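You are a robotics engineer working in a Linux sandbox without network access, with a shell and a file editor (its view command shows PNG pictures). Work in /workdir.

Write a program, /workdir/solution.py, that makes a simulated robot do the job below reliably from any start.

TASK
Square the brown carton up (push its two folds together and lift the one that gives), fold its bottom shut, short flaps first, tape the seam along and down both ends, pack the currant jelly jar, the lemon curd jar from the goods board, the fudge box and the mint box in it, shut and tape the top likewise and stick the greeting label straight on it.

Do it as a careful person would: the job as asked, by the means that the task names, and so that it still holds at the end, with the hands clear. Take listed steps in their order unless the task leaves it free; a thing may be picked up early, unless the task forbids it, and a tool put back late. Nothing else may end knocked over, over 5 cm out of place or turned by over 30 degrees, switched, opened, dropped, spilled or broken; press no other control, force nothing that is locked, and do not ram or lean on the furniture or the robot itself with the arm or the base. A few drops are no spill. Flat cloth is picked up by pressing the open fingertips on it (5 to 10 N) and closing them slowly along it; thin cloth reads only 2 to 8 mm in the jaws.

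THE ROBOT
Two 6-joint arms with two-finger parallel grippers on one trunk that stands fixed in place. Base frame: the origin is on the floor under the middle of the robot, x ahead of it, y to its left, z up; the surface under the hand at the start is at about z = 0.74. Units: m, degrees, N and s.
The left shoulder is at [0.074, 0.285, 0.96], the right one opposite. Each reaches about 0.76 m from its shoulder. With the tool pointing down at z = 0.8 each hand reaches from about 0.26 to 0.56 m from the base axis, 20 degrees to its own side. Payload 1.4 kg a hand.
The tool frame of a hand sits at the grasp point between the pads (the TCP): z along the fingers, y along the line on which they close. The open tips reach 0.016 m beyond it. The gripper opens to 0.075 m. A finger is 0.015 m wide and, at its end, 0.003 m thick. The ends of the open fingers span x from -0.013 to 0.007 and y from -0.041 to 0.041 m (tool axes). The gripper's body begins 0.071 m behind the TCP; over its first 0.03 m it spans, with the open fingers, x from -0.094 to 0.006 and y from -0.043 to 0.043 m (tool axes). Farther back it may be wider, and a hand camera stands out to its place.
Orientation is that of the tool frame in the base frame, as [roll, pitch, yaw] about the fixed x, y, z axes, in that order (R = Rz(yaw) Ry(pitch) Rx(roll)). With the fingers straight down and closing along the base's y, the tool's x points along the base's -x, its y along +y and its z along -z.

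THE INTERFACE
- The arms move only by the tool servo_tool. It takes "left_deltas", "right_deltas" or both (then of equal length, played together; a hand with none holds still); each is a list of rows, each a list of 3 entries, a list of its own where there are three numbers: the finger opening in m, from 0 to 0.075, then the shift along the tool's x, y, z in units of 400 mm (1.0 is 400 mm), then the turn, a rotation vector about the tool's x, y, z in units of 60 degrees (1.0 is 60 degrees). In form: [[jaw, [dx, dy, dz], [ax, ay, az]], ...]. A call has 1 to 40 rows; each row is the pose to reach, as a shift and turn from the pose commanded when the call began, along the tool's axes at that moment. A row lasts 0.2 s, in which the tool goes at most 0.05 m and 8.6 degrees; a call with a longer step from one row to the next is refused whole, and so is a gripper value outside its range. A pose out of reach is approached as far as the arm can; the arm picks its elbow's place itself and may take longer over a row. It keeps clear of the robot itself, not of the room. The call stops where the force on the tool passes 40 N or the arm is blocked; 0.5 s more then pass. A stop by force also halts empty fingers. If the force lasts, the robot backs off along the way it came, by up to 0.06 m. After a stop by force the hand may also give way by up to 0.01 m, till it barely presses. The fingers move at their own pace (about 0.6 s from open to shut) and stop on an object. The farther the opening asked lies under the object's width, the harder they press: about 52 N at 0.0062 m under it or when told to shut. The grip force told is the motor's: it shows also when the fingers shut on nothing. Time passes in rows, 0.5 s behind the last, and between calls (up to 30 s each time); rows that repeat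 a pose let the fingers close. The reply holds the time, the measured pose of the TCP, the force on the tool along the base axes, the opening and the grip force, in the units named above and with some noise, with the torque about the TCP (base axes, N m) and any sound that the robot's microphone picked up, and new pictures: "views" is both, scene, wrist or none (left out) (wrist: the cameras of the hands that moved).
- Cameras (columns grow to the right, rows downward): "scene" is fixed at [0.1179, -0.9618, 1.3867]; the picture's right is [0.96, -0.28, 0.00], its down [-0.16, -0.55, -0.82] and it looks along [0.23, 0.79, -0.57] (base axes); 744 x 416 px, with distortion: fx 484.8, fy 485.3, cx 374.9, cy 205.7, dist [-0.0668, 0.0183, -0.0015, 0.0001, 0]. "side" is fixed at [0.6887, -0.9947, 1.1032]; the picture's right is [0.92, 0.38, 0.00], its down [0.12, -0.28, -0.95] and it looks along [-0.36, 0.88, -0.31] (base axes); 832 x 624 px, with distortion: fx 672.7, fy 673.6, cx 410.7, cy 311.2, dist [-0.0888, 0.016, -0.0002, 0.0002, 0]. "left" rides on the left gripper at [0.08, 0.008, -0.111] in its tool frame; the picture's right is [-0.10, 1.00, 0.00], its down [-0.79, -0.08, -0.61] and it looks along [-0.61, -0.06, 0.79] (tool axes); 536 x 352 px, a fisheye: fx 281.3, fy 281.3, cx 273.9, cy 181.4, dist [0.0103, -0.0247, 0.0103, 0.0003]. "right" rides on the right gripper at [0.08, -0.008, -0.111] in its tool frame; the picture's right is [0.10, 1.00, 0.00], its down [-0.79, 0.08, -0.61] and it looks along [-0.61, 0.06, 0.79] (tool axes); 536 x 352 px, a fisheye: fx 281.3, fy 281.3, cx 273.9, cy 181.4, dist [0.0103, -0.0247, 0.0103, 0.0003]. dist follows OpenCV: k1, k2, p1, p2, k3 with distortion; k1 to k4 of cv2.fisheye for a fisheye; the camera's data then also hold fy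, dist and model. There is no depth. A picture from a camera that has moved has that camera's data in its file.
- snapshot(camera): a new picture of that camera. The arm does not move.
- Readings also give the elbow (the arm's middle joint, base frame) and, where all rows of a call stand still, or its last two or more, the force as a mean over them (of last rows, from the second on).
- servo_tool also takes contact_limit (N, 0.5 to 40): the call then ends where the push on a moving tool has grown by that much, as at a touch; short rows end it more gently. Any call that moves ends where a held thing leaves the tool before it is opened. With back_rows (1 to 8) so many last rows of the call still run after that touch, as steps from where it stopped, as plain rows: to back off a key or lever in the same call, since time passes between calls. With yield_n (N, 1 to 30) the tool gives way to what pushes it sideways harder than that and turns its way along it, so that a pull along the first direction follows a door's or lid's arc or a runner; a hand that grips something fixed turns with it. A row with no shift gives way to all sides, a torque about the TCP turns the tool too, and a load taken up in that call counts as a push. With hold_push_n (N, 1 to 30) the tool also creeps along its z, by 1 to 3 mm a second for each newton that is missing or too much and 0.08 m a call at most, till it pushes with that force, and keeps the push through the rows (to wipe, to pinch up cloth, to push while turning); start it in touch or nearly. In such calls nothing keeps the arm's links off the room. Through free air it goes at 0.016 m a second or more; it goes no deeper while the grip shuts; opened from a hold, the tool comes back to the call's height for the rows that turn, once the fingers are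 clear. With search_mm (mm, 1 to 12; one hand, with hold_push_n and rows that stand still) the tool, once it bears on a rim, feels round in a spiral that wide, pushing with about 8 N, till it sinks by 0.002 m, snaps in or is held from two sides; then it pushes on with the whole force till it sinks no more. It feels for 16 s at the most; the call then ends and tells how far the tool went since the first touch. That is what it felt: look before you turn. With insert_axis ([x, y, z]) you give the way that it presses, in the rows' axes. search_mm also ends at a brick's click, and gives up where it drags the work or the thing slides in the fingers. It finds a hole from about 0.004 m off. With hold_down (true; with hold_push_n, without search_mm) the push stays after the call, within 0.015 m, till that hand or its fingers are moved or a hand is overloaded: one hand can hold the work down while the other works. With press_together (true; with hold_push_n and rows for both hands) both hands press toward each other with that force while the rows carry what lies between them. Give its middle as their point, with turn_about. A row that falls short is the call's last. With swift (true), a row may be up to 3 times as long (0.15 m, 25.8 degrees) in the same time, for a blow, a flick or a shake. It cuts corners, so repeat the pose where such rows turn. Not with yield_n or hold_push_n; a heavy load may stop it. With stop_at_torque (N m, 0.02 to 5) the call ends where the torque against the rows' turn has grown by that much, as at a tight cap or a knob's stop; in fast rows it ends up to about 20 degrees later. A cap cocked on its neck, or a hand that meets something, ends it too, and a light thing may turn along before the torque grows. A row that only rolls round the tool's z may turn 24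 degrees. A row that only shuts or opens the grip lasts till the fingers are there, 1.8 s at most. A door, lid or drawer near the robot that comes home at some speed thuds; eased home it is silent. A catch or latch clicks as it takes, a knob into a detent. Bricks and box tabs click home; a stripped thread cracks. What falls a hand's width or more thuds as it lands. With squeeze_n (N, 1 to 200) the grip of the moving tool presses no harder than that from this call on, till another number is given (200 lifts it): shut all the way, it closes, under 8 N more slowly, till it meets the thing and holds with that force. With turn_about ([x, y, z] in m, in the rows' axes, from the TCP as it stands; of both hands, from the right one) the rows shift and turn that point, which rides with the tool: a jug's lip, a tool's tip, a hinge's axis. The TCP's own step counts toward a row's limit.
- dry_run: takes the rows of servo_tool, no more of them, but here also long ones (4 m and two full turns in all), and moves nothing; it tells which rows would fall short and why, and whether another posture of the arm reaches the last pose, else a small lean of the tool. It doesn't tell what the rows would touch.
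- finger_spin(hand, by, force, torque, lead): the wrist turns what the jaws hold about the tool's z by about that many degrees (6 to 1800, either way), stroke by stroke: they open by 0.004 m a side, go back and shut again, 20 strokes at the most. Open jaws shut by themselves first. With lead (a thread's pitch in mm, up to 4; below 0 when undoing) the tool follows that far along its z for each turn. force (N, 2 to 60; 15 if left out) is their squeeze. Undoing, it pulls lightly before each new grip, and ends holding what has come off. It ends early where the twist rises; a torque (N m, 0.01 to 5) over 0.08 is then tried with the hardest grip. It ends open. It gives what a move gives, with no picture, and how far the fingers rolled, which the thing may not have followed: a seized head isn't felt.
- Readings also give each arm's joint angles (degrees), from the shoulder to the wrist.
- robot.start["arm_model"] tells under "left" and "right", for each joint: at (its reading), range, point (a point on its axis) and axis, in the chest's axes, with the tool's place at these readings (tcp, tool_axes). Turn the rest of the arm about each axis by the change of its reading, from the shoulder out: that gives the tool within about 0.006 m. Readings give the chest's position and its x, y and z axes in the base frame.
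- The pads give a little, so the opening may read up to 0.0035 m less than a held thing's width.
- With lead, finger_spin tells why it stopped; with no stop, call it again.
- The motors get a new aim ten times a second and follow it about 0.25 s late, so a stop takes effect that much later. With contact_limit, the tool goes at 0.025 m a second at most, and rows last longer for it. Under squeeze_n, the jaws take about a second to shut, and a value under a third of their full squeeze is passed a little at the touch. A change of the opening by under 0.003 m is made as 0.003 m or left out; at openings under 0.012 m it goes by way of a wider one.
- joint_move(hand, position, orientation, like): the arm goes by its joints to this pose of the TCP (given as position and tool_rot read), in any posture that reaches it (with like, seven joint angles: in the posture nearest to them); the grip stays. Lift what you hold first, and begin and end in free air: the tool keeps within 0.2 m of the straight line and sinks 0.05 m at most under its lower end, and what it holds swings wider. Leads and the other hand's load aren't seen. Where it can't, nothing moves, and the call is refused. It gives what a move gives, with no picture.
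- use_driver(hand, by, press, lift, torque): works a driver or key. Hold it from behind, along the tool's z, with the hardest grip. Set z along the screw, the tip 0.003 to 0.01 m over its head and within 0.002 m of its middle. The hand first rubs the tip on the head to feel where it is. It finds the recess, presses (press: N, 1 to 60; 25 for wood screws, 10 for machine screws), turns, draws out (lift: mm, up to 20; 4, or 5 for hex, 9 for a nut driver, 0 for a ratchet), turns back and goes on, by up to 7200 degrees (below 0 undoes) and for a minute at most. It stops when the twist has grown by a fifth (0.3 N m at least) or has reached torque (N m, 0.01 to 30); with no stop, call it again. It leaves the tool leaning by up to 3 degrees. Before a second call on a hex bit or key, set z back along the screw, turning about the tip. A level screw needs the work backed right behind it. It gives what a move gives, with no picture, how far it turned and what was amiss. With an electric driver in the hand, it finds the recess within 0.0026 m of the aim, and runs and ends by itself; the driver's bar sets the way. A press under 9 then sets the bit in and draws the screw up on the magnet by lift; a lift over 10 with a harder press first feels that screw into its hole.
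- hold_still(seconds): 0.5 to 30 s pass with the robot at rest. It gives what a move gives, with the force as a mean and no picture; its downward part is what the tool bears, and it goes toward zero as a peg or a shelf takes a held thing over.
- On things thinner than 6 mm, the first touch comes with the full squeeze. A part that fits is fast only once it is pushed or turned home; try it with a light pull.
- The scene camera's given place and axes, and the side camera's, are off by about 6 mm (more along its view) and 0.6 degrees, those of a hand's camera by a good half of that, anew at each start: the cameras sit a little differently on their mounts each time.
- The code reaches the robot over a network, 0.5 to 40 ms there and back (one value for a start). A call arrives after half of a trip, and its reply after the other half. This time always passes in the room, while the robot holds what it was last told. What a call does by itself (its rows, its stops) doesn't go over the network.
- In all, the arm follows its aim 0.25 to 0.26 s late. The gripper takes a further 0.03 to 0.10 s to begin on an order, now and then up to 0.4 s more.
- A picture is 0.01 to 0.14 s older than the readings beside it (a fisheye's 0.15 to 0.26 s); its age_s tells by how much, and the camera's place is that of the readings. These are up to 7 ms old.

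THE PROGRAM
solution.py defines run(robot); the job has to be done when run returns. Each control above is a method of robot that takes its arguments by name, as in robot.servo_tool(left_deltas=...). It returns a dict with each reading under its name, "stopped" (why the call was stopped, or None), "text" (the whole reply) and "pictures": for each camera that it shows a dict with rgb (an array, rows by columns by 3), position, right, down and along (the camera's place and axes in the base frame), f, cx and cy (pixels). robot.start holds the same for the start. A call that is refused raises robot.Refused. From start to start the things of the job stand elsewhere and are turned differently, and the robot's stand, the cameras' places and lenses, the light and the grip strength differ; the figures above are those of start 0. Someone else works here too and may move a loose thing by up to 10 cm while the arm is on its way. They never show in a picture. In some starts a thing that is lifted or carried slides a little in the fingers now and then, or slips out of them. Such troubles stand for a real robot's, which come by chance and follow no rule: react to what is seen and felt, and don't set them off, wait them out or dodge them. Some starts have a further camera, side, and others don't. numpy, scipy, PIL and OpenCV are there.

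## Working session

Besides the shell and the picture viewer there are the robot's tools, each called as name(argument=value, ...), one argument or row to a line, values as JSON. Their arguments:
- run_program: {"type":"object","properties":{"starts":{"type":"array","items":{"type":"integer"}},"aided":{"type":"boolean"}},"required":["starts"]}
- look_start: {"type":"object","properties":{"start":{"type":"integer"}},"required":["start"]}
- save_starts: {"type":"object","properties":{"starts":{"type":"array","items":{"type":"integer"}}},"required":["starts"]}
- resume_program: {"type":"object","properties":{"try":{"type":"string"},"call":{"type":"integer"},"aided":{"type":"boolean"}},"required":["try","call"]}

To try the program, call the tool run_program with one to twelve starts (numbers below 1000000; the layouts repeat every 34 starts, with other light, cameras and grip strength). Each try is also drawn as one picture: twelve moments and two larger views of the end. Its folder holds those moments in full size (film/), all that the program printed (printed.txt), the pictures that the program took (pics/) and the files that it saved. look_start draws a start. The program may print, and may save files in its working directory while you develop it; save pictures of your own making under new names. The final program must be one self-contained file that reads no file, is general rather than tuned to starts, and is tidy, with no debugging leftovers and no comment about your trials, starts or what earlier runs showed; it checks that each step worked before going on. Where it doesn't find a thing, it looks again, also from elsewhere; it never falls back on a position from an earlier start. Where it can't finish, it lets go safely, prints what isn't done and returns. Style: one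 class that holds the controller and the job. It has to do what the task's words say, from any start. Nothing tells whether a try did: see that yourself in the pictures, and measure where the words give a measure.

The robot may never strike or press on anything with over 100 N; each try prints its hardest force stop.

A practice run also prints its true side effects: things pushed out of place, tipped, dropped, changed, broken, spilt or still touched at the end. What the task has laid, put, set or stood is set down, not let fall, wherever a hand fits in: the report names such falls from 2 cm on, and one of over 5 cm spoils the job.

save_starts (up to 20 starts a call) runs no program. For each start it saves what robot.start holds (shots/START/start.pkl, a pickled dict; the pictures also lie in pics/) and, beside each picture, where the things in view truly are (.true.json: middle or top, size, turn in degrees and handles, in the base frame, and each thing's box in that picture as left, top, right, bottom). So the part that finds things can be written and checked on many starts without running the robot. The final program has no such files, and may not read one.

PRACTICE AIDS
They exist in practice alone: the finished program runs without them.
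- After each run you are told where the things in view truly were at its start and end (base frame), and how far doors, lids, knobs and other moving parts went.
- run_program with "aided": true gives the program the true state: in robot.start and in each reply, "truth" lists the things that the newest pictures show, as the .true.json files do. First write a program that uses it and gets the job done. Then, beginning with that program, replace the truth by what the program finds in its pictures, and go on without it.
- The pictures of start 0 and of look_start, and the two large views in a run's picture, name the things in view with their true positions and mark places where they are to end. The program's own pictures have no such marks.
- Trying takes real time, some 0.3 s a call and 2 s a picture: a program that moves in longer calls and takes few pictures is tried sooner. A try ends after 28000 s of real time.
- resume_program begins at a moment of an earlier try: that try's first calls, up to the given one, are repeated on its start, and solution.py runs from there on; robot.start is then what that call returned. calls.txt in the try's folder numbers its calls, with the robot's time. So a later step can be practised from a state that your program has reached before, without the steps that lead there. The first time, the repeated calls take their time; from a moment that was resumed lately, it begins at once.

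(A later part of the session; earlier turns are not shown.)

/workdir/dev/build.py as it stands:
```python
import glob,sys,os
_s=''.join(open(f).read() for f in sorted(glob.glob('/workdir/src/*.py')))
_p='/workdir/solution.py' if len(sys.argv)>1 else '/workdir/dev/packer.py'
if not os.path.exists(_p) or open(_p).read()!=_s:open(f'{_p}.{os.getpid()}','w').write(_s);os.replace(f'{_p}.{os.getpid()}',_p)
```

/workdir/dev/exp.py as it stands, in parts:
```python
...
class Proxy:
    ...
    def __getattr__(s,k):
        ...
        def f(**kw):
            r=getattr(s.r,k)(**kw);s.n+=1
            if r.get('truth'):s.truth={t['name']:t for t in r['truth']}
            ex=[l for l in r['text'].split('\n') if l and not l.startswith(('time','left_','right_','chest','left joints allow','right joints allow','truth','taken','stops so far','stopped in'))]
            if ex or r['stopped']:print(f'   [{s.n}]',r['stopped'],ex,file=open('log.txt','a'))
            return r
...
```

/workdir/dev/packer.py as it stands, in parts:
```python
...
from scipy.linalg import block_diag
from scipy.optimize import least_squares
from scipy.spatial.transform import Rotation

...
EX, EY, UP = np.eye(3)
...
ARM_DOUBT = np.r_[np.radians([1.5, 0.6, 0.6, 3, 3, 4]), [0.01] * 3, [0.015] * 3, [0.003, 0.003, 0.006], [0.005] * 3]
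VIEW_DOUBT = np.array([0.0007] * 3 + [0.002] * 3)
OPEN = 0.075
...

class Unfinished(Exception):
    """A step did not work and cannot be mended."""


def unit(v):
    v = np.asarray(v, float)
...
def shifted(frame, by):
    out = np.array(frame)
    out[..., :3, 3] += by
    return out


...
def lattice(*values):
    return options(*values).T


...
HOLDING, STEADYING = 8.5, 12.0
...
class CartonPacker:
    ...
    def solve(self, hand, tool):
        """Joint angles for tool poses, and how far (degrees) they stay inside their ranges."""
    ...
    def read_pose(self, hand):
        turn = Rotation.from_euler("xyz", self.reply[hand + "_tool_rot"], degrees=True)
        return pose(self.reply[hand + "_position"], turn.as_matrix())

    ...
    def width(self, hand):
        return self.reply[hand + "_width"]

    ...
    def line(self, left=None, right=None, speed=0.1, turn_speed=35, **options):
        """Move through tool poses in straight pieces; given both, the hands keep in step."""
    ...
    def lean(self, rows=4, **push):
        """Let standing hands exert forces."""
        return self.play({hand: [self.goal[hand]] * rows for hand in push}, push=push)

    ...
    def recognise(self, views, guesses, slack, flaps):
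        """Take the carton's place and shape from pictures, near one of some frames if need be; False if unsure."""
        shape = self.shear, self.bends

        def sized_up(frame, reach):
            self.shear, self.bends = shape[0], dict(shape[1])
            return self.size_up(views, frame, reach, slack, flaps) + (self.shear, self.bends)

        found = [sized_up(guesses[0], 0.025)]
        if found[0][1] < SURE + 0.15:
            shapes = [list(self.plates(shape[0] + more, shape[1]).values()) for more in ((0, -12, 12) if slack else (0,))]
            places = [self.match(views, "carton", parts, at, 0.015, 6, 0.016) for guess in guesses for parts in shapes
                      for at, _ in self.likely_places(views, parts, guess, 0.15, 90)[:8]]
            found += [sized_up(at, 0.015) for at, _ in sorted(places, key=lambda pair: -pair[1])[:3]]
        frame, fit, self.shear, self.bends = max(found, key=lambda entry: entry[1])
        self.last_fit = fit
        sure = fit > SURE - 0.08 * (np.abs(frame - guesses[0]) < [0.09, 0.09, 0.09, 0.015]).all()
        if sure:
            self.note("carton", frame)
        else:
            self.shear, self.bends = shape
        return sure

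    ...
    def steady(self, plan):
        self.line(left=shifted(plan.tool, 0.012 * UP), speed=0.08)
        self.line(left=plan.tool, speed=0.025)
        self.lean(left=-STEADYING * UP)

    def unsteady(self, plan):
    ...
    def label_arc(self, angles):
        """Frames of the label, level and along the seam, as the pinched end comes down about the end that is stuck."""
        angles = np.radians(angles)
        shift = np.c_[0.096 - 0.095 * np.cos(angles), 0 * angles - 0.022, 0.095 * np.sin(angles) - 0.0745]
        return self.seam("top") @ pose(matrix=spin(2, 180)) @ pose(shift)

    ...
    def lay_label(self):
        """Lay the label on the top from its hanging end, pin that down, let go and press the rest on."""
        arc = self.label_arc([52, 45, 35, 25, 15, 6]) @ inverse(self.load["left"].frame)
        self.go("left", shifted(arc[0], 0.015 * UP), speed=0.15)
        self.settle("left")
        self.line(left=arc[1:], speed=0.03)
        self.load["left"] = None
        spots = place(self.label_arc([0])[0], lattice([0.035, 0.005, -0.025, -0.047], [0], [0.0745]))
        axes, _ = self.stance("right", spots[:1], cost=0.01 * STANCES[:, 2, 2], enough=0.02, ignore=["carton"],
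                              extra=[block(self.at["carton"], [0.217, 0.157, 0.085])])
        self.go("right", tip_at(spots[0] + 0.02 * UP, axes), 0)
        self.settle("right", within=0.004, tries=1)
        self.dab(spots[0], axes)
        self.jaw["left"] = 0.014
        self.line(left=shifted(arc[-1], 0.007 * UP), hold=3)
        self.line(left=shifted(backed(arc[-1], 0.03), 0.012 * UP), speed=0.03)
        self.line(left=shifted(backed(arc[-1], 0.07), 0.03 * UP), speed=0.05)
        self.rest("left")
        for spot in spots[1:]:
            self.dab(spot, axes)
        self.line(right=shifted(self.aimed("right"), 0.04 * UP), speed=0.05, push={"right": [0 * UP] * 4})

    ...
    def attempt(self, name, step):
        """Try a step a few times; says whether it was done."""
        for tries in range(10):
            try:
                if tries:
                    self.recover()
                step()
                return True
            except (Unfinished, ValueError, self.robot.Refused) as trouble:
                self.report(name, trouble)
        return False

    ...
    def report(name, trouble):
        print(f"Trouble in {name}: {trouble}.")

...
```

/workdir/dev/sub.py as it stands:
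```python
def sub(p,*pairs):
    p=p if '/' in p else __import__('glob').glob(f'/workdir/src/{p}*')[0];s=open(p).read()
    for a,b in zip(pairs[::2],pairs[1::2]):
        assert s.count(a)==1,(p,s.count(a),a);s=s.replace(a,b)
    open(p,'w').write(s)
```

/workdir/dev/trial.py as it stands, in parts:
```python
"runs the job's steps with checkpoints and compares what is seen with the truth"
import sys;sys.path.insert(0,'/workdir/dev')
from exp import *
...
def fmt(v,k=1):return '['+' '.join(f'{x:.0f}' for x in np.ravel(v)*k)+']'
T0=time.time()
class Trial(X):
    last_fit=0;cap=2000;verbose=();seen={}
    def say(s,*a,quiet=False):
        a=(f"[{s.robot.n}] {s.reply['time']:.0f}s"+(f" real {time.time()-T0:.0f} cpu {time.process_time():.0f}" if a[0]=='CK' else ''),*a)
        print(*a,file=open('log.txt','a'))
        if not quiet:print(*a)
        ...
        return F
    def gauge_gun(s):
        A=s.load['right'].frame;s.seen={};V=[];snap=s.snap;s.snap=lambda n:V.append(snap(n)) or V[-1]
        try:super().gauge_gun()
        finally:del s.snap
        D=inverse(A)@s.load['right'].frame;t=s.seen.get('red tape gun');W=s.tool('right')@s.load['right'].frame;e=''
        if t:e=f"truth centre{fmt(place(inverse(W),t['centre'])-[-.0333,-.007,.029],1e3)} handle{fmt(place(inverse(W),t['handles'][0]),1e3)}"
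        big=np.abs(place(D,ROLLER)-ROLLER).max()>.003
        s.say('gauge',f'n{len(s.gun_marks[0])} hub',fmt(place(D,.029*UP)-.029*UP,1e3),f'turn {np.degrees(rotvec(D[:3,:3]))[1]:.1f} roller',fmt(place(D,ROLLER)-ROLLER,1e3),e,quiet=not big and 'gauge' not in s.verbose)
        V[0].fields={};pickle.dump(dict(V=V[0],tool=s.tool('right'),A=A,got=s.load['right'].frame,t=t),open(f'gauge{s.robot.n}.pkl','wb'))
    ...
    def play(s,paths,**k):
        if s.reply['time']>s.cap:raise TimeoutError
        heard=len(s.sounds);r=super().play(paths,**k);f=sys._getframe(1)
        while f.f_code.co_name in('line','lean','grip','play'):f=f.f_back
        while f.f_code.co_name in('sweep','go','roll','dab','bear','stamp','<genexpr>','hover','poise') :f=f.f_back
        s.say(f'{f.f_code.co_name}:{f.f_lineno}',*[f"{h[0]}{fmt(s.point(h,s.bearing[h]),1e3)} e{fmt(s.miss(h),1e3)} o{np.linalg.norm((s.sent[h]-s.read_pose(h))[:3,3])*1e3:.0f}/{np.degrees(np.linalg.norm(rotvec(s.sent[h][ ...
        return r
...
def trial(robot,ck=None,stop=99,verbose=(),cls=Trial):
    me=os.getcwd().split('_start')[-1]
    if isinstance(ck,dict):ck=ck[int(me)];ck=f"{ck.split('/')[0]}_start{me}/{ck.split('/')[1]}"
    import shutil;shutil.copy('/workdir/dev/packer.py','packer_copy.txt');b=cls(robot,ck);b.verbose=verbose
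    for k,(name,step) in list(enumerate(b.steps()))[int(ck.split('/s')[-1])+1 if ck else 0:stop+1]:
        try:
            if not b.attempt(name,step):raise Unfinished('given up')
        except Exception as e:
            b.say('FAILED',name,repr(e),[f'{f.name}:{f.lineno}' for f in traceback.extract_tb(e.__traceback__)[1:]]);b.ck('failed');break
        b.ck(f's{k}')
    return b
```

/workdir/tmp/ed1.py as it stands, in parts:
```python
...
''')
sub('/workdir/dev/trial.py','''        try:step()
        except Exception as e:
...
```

```bash
cd /workdir && cat src/30_cam.py src/40_cal.py
```

```text
    # ------------------------------------------------------------------ cameras

    def view(self, name, picture):
        """A picture with its lens and its true pose as far as that is known."""
        axes = np.array([picture["right"], picture["down"], picture["along"]]).T
        given = pose(picture["position"], Rotation.from_matrix(axes).as_matrix())
        view = SimpleNamespace(
            name=name, rgb=picture["rgb"], mask=None, fields={}, fisheye=picture.get("model") == "fisheye",
            focal=np.array([picture["f"], picture.get("fy", picture["f"])]),
            centre=np.array([picture["cx"], picture["cy"]]), lens=np.array(picture.get("dist", [0] * 5), float),
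            read={h: self.joints(h) - self.offset[h] for h in HANDS}, jaw={h: self.width(h) for h in HANDS})
        if name in HANDS:
            self.mount.setdefault(name, inverse(self.read_pose(name)) @ given)
        else:
            self.fixed.setdefault(name, given)
        return self.located(view)

    def located(self, view):
        name = view.name
        if name in HANDS:
            view.frame = self.forward(name, view.read[name] + self.offset[name]) @ self.mount[name]
        else:
            view.frame = self.fixed[name]
        return view

    def snap(self, name):
        return self.view(name, self.robot.snapshot(camera=name)["pictures"][name])

    @staticmethod
    def project(view, points):
        """Pixels of base-frame points."""
        p = (np.asarray(points, float) - view.frame[:3, 3]) @ view.frame[:3, :3]
        k = view.lens
        if view.fisheye:
            r = np.hypot(p[..., 0], p[..., 1]) + 1e-12
            t = np.minimum(np.arctan2(r, p[..., 2]), 1.5)
            xy = p[..., :2] * (t * np.polyval([k[3], k[2], k[1], k[0], 1], t * t) / r)[..., None]
        else:
            x, y = np.moveaxis(p[..., :2] / np.maximum(p[..., 2:], 1e-3), -1, 0)
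            r2 = np.minimum(x * x + y * y, 2)
            gain = np.polyval([k[4], k[1], k[0], 1], r2)
            xy = np.stack([x * gain + 2 * k[2] * x * y + k[3] * (r2 + 2 * x * x),
                           y * gain + k[2] * (r2 + 2 * y * y) + 2 * k[3] * x * y], -1)
        return xy * view.focal + view.centre

    @staticmethod
    def rays(view, pixels):
        """Base-frame directions of pixels."""
        matrix = np.array([[view.focal[0], 0, view.centre[0]], [0, view.focal[1], view.centre[1]], [0, 0, 1]])
        undistort = cv2.fisheye.undistortPoints if view.fisheye else cv2.undistortPoints
        xy = undistort(np.asarray(pixels, float).reshape(-1, 1, 2), matrix, view.lens).reshape(-1, 2)
        return unit(np.c_[xy, np.ones(len(xy))]) @ view.frame[:3, :3].T

    def on_level(self, view, pixels, z):
        """Where the rays of pixels meet the level z."""
        rays = self.rays(view, pixels)
        return view.frame[:3, 3] + rays * ((z - view.frame[2, 3]) / np.minimum(rays[:, 2], -1e-3))[:, None]

    def unhidden(self, view):
        """Mask of the pixels that show neither the robot's arms nor the lens's dark corners."""
        mask = np.ones(view.rgb.shape[:2], np.uint8)
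        for hand in HANDS:
            load, self.load[hand] = self.load[hand], None
            centres, radii = self.arm_balls(hand, view.read[hand] + self.offset[hand], view.jaw[hand])
            self.load[hand] = load
            away = centres - view.frame[:3, 3]
            far = np.linalg.norm(away, axis=1)
            seen = (away @ view.frame[:3, 2] > 0.25 * far) & (far > 0.075)
            grow = 0.004 if hand == view.name else 0.012
            for (u, v), r in zip(self.project(view, centres[seen]), (1.25 * radii[seen] + grow) / far[seen]):
                cv2.circle(mask, (int(u), int(v)), int(r * view.focal[0]), 0, -1)
        if view.fisheye:
            v, u = np.indices(mask.shape)
            mask[np.hypot(u - view.centre[0], v - view.centre[1]) > 1.03 * view.focal[0]] = 0
        return mask

    def resample(self, view, points, image=None):
        """The picture's values at a grid of base-frame points, and where these are in plain view."""
        if view.mask is None:
            view.mask = self.unhidden(view)
        uv = self.project(view, points).astype(np.float32)
        ahead = (points - view.frame[:3, 3]) @ view.frame[:3, 2] > 0.01
        values = cv2.remap(view.rgb if image is None else image, uv[..., 0], uv[..., 1], cv2.INTER_LINEAR,
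                           borderMode=cv2.BORDER_REPLICATE)
        return values, (cv2.remap(view.mask, uv[..., 0], uv[..., 1], cv2.INTER_NEAREST) > 0) & ahead

    @staticmethod
    def grid(frame, x_range, y_range, step):
        """Points of a frame's xy plane; rows run along its x, columns along its y."""
        x, y = np.meshgrid(np.arange(*x_range, step), np.arange(*y_range, step), indexing="ij")
        return place(frame, np.stack([x, y, 0 * x], -1))

    # ------------------------------------------------------------------ calibration

    def survey(self):
        """Pictures of the table from both hands in many postures."""
        views = [self.view(name, picture) for name, picture in self.reply["pictures"].items()]
        unseen = [block(pose([0.6, 0, TABLE]), [0.9, 2, 0.21]), block(pose([0.8, 0, 0.9]), [0.4, 2, 0.3])]
        for hand in HANDS[::-1]:
            self.go(hand, self.forward(hand, np.radians(SURVEY[hand][0])), 0, extra=unseen)
        for postures in zip(*SURVEY.values()):
            if not self.sweep({h: [self.goal[h], np.radians(q)] for h, q in zip(HANDS, postures)}, hold=3):
                raise Unfinished("an arm was stopped while looking round")
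            views += [self.snap(hand) for hand in HANDS]
        return views

    def features(self, view):
        """Corner features of a picture as taken and as flattened onto the table: (rays, descriptors) each."""
        grey = cv2.cvtColor(view.rgb, cv2.COLOR_RGB2GRAY)
        sift, step = cv2.SIFT_create(1500, contrastThreshold=0.02), 0.0015
        points = self.grid(pose(TABLE * UP), (0.15, 1.0), (-0.8, 0.5), step)
        flat, seen = self.resample(view, points, grey)
        seen &= unit(points - view.frame[:3, 3])[..., 2] < -0.45
        flat = np.log(flat.astype(np.float32) + 15)
        flat = cv2.GaussianBlur(flat, (0, 0), 0.8) - cv2.GaussianBlur(flat, (0, 0), 8)
        flat = np.clip(128 + 45 * flat / (np.sqrt(cv2.GaussianBlur(flat * flat, (0, 0), 12)) + 0.01), 0, 255)
        found = []
        for image, mask in ((grey, view.mask), (flat.astype(np.uint8), seen.astype(np.uint8))):
            keys, descriptors = sift.detectAndCompute(image, cv2.erode(mask, np.ones((7, 7))))
            if len(keys) < 3:
                found.append(None)
                continue
            uv = np.array([key.pt for key in keys]) - 0.25
            rays = self.rays(view, uv) if image is grey else unit(
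                points[0, 0] + np.c_[uv[:, 1], uv[:, 0], 0 * uv[:, 0]] * step - view.frame[:3, 3])
            found.append((rays @ view.frame[:3, :3], descriptors))
        return found

    def matches(self, views):
        """The view and the ray (camera axes) of every feature, and the pairs of features that look alike."""
        owners, rays, kinds, count = [], [], ([], []), 0
        for k, view in enumerate(views):
            for kind, found in zip(kinds, self.features(view)):
                if found is not None:
                    kind.append((view.frame[:3, 3], count, found[1]))
                    owners += [k] * len(found[0])
                    rays.append(found[0])
                    count += len(found[0])
        pairs = []
        for kind in kinds:
            for (here, first, a), (there, second, b) in itertools.combinations(kind, 2):
                if np.linalg.norm(here - there) > 0.03:
                    unlike = 1 - unit(a) @ unit(b).T
                    best, runner_up = np.partition(unlike, 1, axis=1)[:, :2].T
                    sure = np.flatnonzero(best < 0.52 * runner_up)
                    pairs.append(np.c_[first + sure, second + unlike[sure].argmin(1)])
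        return np.array(owners), np.vstack(rays), np.vstack(pairs)

    @staticmethod
    def crossing(origins, rays, track):
        """For each track the point nearest to all its rays."""
        across = np.eye(3) - rays[:, :, None] * rays[:, None]
        weight = np.ones(len(track))
        for _ in range(2):
            part = across * weight[:, None, None]
            normal, target = np.zeros((track.max() + 1, 3, 3)), np.zeros((track.max() + 1, 3, 1))
            np.add.at(normal, track, part)
            np.add.at(target, track, part @ origins[..., None])
            points = np.linalg.solve(normal + 1e-7 * np.eye(3), target)[..., 0]
            to = points[track] - origins
            weight = 1 / ((to * to).sum(1) + 0.01) / (1 + ((unit(to) - rays) ** 2).sum(1) / 0.004 ** 2)
        return points

    @staticmethod
    def on_table(points, sure):
        """Which points lie in the lowest well-filled plane near the table's height."""
        near = sure & (np.abs(points - [0.55, -0.2, TABLE]) < [0.35, 0.6, 0.04]).all(1)
        if near.sum() < 30:
            raise Unfinished("the table's grain is not seen")
        flat = np.c_[points[:, :2], np.ones(len(points))]
        triples = np.random.default_rng(0).choice(np.flatnonzero(near), (600, 3))
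        planes = (np.linalg.pinv(flat[triples]) @ points[triples, 2:])[..., 0]
        above = points[near, 2:] - flat[near] @ planes.T
        best = planes[((np.abs(above) < 0.0012).sum(0) - (above < -0.004).sum(0)).argmax()]
        return near & (np.abs(points[:, 2] - flat @ best) < 0.002)

    def bundle(self, frames, owner, local, track, scale, level):
        """Normal equations for the cameras' shifts and turns with the points eliminated, the points and misses."""
        origins, rays = frames[owner, :3, 3], (frames[owner, :3, :3] @ local[..., None])[..., 0]
        points = self.crossing(origins, rays, track)
        to = points[track] - origins
        far = np.linalg.norm(to, axis=1)[:, None, None] + 1e-6
        miss = to / far[:, 0] - rays
        angle = np.linalg.norm(miss, axis=1)
        weight = (far > 0.08) / (1 + (angle[:, None, None] / scale) ** 2) / (0.4 * scale)
        by_point = weight * (np.eye(3) - to[:, :, None] * to[:, None] / far ** 2) / far
        slopes = np.concatenate([by_point, -by_point, weight * np.cross(np.eye(3), rays[:, None]),
                                 weight * miss[..., None]], 2)
        products = np.swapaxes(slopes, 1, 2) @ slopes
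        per_point, per_view = np.zeros((len(points), 3, 10)), np.zeros((len(frames), 6, 10))
        np.add.at(per_point, track, products[:, :3])
        np.add.at(per_view, owner, products[:, 3:9])
        per_point[:, :, :3] += 0.01 * np.eye(3)
        sure = np.linalg.inv(per_point[:, :, :3])[:, 2, 2] < 0.002 ** 2
        if level:
            flat = self.on_table(points, sure)
            firmness = 20 / flat.sum() / 0.001 ** 2
            per_point[flat, 2, 2] += firmness
            per_point[flat, 2, 9] += firmness * (points[flat, 2] - TABLE)
        root = np.linalg.cholesky(np.linalg.inv(per_point[:, :, :3]))
        rows, columns = np.broadcast_arrays(6 * owner[:, None, None] + np.arange(6)[:, None],
                                            3 * track[:, None, None] + np.arange(3))
        link = sparse.csr_matrix(((products[:, 3:9, :3] @ root[track]).ravel(), (rows.ravel(), columns.ravel())),
                                 shape=(6 * len(frames), 3 * len(points)))
        normal = block_diag(*per_view[:, :, 3:9]) - (link @ link.T).toarray()
        slope = per_view[:, :, 9].ravel() - link @ (np.swapaxes(root, 1, 2) @ per_point[:, :, 9:]).ravel()
        return normal, slope, points[sure], angle

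    def calibrate(self, views):
        """Fit joint offsets, arm stands, camera mounts and fixed cameras to what the pictures share."""
        owner, local, pairs = self.matches(views)
        mount, fixed = dict(self.mount), dict(self.fixed)
        arm = ARM_DOUBT
        spread = np.r_[arm, arm, np.tile([0.008, 0.008, 0.015, 0.012, 0.012, 0.012], len(fixed)),
                       np.tile(VIEW_DOUBT, len(views))]
        names = np.array([view.name for view in views])

        def adopt(x):
            values = (x * spread).reshape(-1, 6)
            moves, frames = pose(values[:, :3], rotation(values[:, 3:])), np.zeros((len(views), 4, 4))
            for k, hand in enumerate(HANDS):
                foot = pose(self.base[hand] + 0.9 * UP)
                self.offset[hand], self.stand[hand] = values[3 * k], foot @ moves[3 * k + 1] @ inverse(foot)
                self.mount[hand] = mount[hand] @ moves[3 * k + 2]
                read = np.array([view.read[hand] for view in views if view.name == hand])
                frames[names == hand] = self.forward(hand, read + self.offset[hand]) @ self.mount[hand]
            for name, move in zip(fixed, moves[6:]):
                frames[names == name] = self.fixed[name] = fixed[name] @ move
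            return frames @ moves[6 + len(fixed):]

        x = np.zeros(len(spread))
        for step, scale in enumerate(np.r_[np.geomspace(0.12, 0.004, 11), [0.003] * 4]):
            nudged = np.array([adopt(x + 0.001 * e) for e in np.eye(len(x))])
            frames = adopt(x)
            turns = rotvec((nudged[..., :3, :3] @ np.swapaxes(frames[:, :3, :3], 1, 2)).reshape(-1, 3, 3))
            slopes = 1000 * np.concatenate([(nudged - frames)[..., :3, 3], turns.reshape(len(x), -1, 3)], 2)
            slopes = slopes.reshape(len(x), -1)
            seen, track = pairs.ravel(), np.repeat(np.arange(len(pairs)), 2)
            normal, slope, points, angle = self.bundle(frames, owner[seen], local[seen], track, scale, False)
            if scale < 0.0035:
                good = pairs[angle.reshape(-1, 2).max(1) < 0.003]
                links = sparse.coo_matrix((np.ones(len(good)), good.T), shape=(len(owner),) * 2)
                seen = np.unique(good)
                track = np.unique(sparse.csgraph.connected_components(links, False)[1][seen], return_inverse=True)[1]
                normal, slope, points, angle = self.bundle(frames, owner[seen], local[seen], track, scale, step > 11)
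            x -= np.linalg.solve(slopes @ normal @ slopes.T + np.eye(len(x)), slopes @ slope + x)
        for view, frame in zip(views, adopt(x)):
            view.frame, view.mask = frame, None
        self.shared = np.bincount(owner[seen][angle < 0.002], minlength=len(views))
        self.fit = x
        return points
```

```bash
cd /workdir && cat > tmp/e4.py <<'EOF'
import sys,glob,re;sys.path.insert(0,'/workdir/dev')
from sub import sub
sub('00_','''class Unfinished(Exception):
    """A step did not work and cannot be mended."""


''','','from scipy.optimize import least_squares\n','')
sub('40_','''        self.shared = np.bincount(owner[seen][angle < 0.002], minlength=len(views))
        self.fit = x
''','','''        arm = ARM_DOUBT
        spread = np.r_[arm, arm, np.tile([0.008, 0.008, 0.015, 0.012, 0.012, 0.012], len(fixed)),
                       np.tile(VIEW_DOUBT, len(views))]
''','''        spread = np.r_[ARM_DOUBT, ARM_DOUBT, np.tile(FIXED_DOUBT, len(fixed)), np.tile(VIEW_DOUBT, len(views))]
''')
sub('00_','VIEW_DOUBT = np.array','FIXED_DOUBT = np.array([0.008, 0.008, 0.015] + [0.012] * 3)\nVIEW_DOUBT = np.array')
sub('60_','        self.last_fit = fit\n','')
sub('76_','''        self.line(left=shifted(plan.tool, 0.012 * UP), speed=0.08)
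        self.line(left=plan.tool, speed=0.025)
        self.lean(left=-STEADYING * UP)
''','''        """Hold the carton down with the left fingertip, more lightly if the robot takes that for a blocked arm."""
        for share in (1, 0.85, 0.7):
            self.line(left=shifted(plan.tool, 0.012 * UP), speed=0.08)
            self.line(left=plan.tool, speed=0.025)
            if self.lean(left=-share * STEADYING * UP):
                return
        raise Unfinished("the left hand cannot hold the carton down")
''')
sub('82_','0 * angles - 0.022','0 * angles - 0.033','lattice([0.035, 0.005, -0.025, -0.047], [0], [0.0745])','lattice([0.035, *np.linspace(0.049, -0.049, 7)], [0], [0.0745])')
sub('90_','''            except (Unfinished, ValueError, self.robot.Refused) as trouble:
                self.report(name, trouble)''','''            except Exception as trouble:
                self.report(name, trouble)''','''            except (Unfinished, ValueError, self.robot.Refused) as trouble:
                self.report("letting''','''            except Exception as trouble:
                self.report("letting''')
for f in glob.glob('/workdir/src/*.py'):
    s=open(f).read();open(f,'w').write(s.replace('Unfinished','RuntimeError'))
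EOF
python3 tmp/e4.py; grep -n "least_squares\|Unfinished" src/*.py; python3 - <<'EOF'
import re
s=open('/workdir/dev/trial.py').read()
s=s.replace("T0=time.time()\n","T0=time.time()\nUnfinished=RuntimeError\nclass Cap(BaseException):pass\n").replace("raise TimeoutError","raise Cap").replace("except Exception as e:\n            b.say('FAILED'","except (Exception,Cap) as e:\n            b.say('FAILED'")
s=s.replace("    def gauge_gun(s):","""    def recognise(s,*a,**k):
        s.last_fit=0;return super().recognise(*a,**k)
    def size_up(s,*a,**k):
        r=super().size_up(*a,**k);s.last_fit=max(s.last_fit,r[1]);return r
    def gauge_gun(s):""")
s=s.replace("w{s.width(h)*1e3:.1f}\" for h in paths]","w{s.width(h)*1e3:.1f}\"+(f\" F{fmt(s.reply[h+'_ft_force'])} q{fmt(np.degrees(s.solve(h,s.stand[h]@s.sent[h])[0]-s.solve(h,s.stand[h]@s.read_pose(h))[0]))}\" if s.push[h].any() else '') for h in paths]")
open('/workdir/dev/trial.py','w').write(s)
s=open('/workdir/dev/exp.py').read()
s=s.replace("print(f'   [{s.n}]',r['stopped'],ex,","print(f'   [{s.n}]',r['stopped'],ex,r['left_ft_force'],r['right_ft_force'],")
open('/workdir/dev/exp.py','w').write(s)
EOF
python3 dev/build.py; awk 'length>120{c++} END{print c}' dev/packer.py; python3 -m pyflakes dev/packer.py 2>&1 | head -3; python3 - <<'EOF'
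import ast,re
s=open('/workdir/dev/packer.py').read();t=ast.parse(s)
names=[n.name for n in ast.walk(t) if isinstance(n,ast.FunctionDef)]+[x.id for n in t.body if isinstance(n,ast.Assign) for x in ast.walk(n.targets[0]) if isinstance(x,ast.Name)]
print([n for n in names if len(re.findall(r'\b'+n+r'\b',s))<2])
EOF
```

```text
50
python3.13: No module named pyflakes
['__init__', 'on_level', 'HEIGHT']
```

```bash
cd /workdir && for f in src/*.py; do awk -v f=$(basename $f .py | cut -c1-3) 'length>120{print f NR": "$0}' $f; done
```

```text
00_194: TIPPED.update({name: [([brick([0, 0, z / 2], [x, y, z])], [(hue, (0.4 * x, 0.4 * y, z)), (hue, (-0.4 * x, -0.4 * y, z))], 180)
00_198: # The hand just fits into the carton, upright and with its camera outside. For each of the goods: the hand's place in the
10_20:         turns = np.stack([side * turn[..., 2], across, across, across, -side * pitched[..., 0], side * axes[..., 2]], -2)
10_216:                 last = next(i for i, q in reversed(list(enumerate(corners))) if i == 0 or advance(way[-1], q, room) is q)
20_47:                     deltas[hand + "_deltas"].append([float(self.jaw[hand]), (step[:3, 3] / 0.4).tolist(), (turn / 60).tolist()])
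20_97:                 self.reply = self.robot.joint_move(hand=hand, position=anew[:3, 3].tolist(), orientation=angles.tolist(),
50_33:                 for axis, signs in itertools.product(np.flatnonzero(half > 0.005), [(1, 1), (1, -1), (-1, 1), (-1, -1)]):
50_129:             np.add.at(pattern, (np.rint(at.real).astype(int), np.rint(at.imag).astype(int)), np.c_[across.real, across.imag])
50_137:         """For those in view of some points (in a frame) that should each have a hue: the share of pictures that agree."""
55_36:         places = self.likely_places(views, [brick([0, 0, 0.03], [0.0515, 0.072, 0.001])] if lying else parts, frame, reach, period / 2)
55_49:         frame, fit = max((self.match(views, name, parts, frame, far, 500 * far * (period > 0)) for far in (reach, 2.5 * reach)),
60_24:             plates[side] = block(wall, [length, CARD, 2 * HINGE[side]], 0, [ENDS[e] for e in ENDS if abs(bends[e, side]) < 15])
60_40:         return pose(np.r_[frame[:2, 3], TABLE + (LENGTH / 2 + CARD, WIDTH / 2 + CARD, 0.127)[axis]], turn @ frame[:3, :3])
60_86:             shapes = [list(self.plates(shape[0] + more, shape[1]).values()) for more in ((0, -12, 12) if slack else (0,))]
70_121:             force = np.interp(angle, [0, 90, 110], [-7, -3, 0]) * out + np.interp(angle, [2, 20, 90], [0, 4, 3]) * onward
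72_14:         best = np.argmin(np.hypot(2 * x - 0.6 * np.minimum(y, 0) * (end == "bottom"), y - cramped) + 8 * np.maximum(0.02 - room, 0)
72_33:             flap, later = (self.flap("bottom", side, self.bends["bottom", side], s) for s in (self.shear, min(self.shear, RELAXED)))
72_64:         return tools[self.choose(hand, tools[:, None], 0.05 * np.linalg.norm(shifts, axis=1), off, jaw=0.03, other=False)[0]]
72_120:                                           balls=np.c_[place(in_hand, balls[:, :3]), balls[:, 3]], width=self.width(hand))
72_127:             if (frame[2, 2] * ENDS[end] > 0.9 and np.linalg.norm(frame[:2, 3] - best[:2, 3]) < within * (1 + attempt / 4)
74_16:         spot = np.multiply.outer(along, EX) + spin(0, angle) @ [0, 0.002 * opened, np.interp(angle, [55, 125], [0.056, 0.052])]
74_22:         choice = options(np.linspace(-0.06, 0.06, 9), np.arange(-60, 61, 10), [0, 180], np.arange(-40, 41, 10), [-20, -5, 10, 25])
74_33:             best, worth = self.choose(hand, tools[able], cost, np.minimum(fit, 0.012), jaw=0.03, ignore=("carton",) + self.packed,
74_95:         best, worth = self.choose("right", tools, cost, np.minimum(self.fitting(tools, walls, OPEN).min(1), 0.008), jaw=OPEN,
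74_107:             self.line(right=shifted(hold, -(hold[:3, 3] - self.seam(end)[:3, 3]) @ frame[:3, 0] * frame[:3, 0]), speed=0.04,
76_8:                                    [(35, 0), (25, 0), (45, 0), (12, 180), (15, 0), (25, 180), (0, 180), (5, 0), (-15, 180)])
76_12:         """The right hand's best grip on the gun at each of some frames; at the first it may lean, and the gun turns with it."""
76_26:         x, y, turn = options(np.arange(max(self.edge + 0.1, 0.32), 0.53, 0.02), home[1, 3] + np.arange(-0.1, 0.07, 0.02),
76_31:         room = np.min([self.room(points, ("tape gun",)) - 0.05] + [self.distance(points, box).min(-1) - 0.14 for box in cartons], 0)
76_33:         ease = np.minimum(np.minimum(here, there).max(1), self.solve("right", frames[:, None] @ self.gun_grips(True))[1].max(1))
76_109:         return seam @ pose(np.stack([along, 0 * along, up], -1), axes) @ pose(-ROLLER) @ inverse(self.load["right"].frame)
76_116:         best, worth = self.choose("left", np.stack([shifted(tools, z * UP) for z in (0.08, 0)], 1), cost, 0.012, jaw=OPEN,
76_122:         along, across, yaw, roll = options(np.arange(0.03, 0.091, 0.015), np.arange(-0.056, 0, 0.012), np.arange(90, 161, 5), [90, -90])
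76_125:         gap = np.min([self.apart("left", *balls, other) for other in self.solve("right", self.rolling_gun(seam, stops))[0]], 0)
76_172:         """Bring the roller up to the carton and press ever harder until the tape is heard to take; says whether it did."""
76_192:         """Press the tape on an end wall at one depth after another: the seam's frame as felt, and the stretches laid."""
76_197:             if any(self.stamp(seam, (-onward * END_WALL, depth + more * onward, lean), onward, 0) for more in (0, 0.004)):
76_199:                 seam = shifted(seam, np.clip(self.miss("right") @ seam[:3, 0] - 0.002 * onward, -0.005, 0.005) * seam[:3, 0])
76_238:         self.roll(seam, [(-wall - 0.006, high, first), (-wall - 0.002, r + 0.004, first), (-wall + 0.01, r + 0.012, first)], 0.04)
78_5:         """Fingertip poses on two opposite walls, leaning enough to grip, that follow a way of the point between them."""
78_14:             tools = np.concatenate([shifted(tools[:, :1], -0.018 * inward[0]), tools, shifted(tools[:, -1:], -0.018 * inward[-1])], 1)
78_60:         """Stand the carton on its bottom: lifted by its ends off the middle, it tips over one edge and then the next."""
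78_73:             way = [(0, start[2]), ((carry - 0.05) / 2, high), (carry - 0.05, high), (carry, (high + low) / 2), (carry, low - 0.002)]
78_74:             plan = self.plan_pinch(np.array([np.r_[start[:2] + ahead * onward[:2], z] for ahead, z in way]), [along] * len(way))
80_35:         room = np.minimum(self.room((spots + 0.03 * UP)[:, None], (name, "goods board")) - 0.035, np.abs(board) + 0.012 * (board < 0))
80_43:             take, put = self.plan_taking(name, hand, [self.at[name] @ own], pitch), self.plan_taking(name, hand, spots, pitch, costs)
80_46:                                          worth=min(take.worth, put.worth, self.plan_taking(name, "right", [put.frame]).worth)))
80_50:         """The right hand's poses over the carton and down in it; the wrist turns from the slot only as its joints need."""
80_59:         high = pose(low[:, :3, 3] + 0.4 * (carton - low)[:, :3, 3] * [1, 1, 0] + 0.192 * UP, tilt @ aim(-UP, low[:, :3, 0]))
80_60:         best, worth = self.choose("right", np.stack([high, shifted(low, 0.09 * UP), low], 1), 0.0004 * np.abs(turns), 0.01,
```

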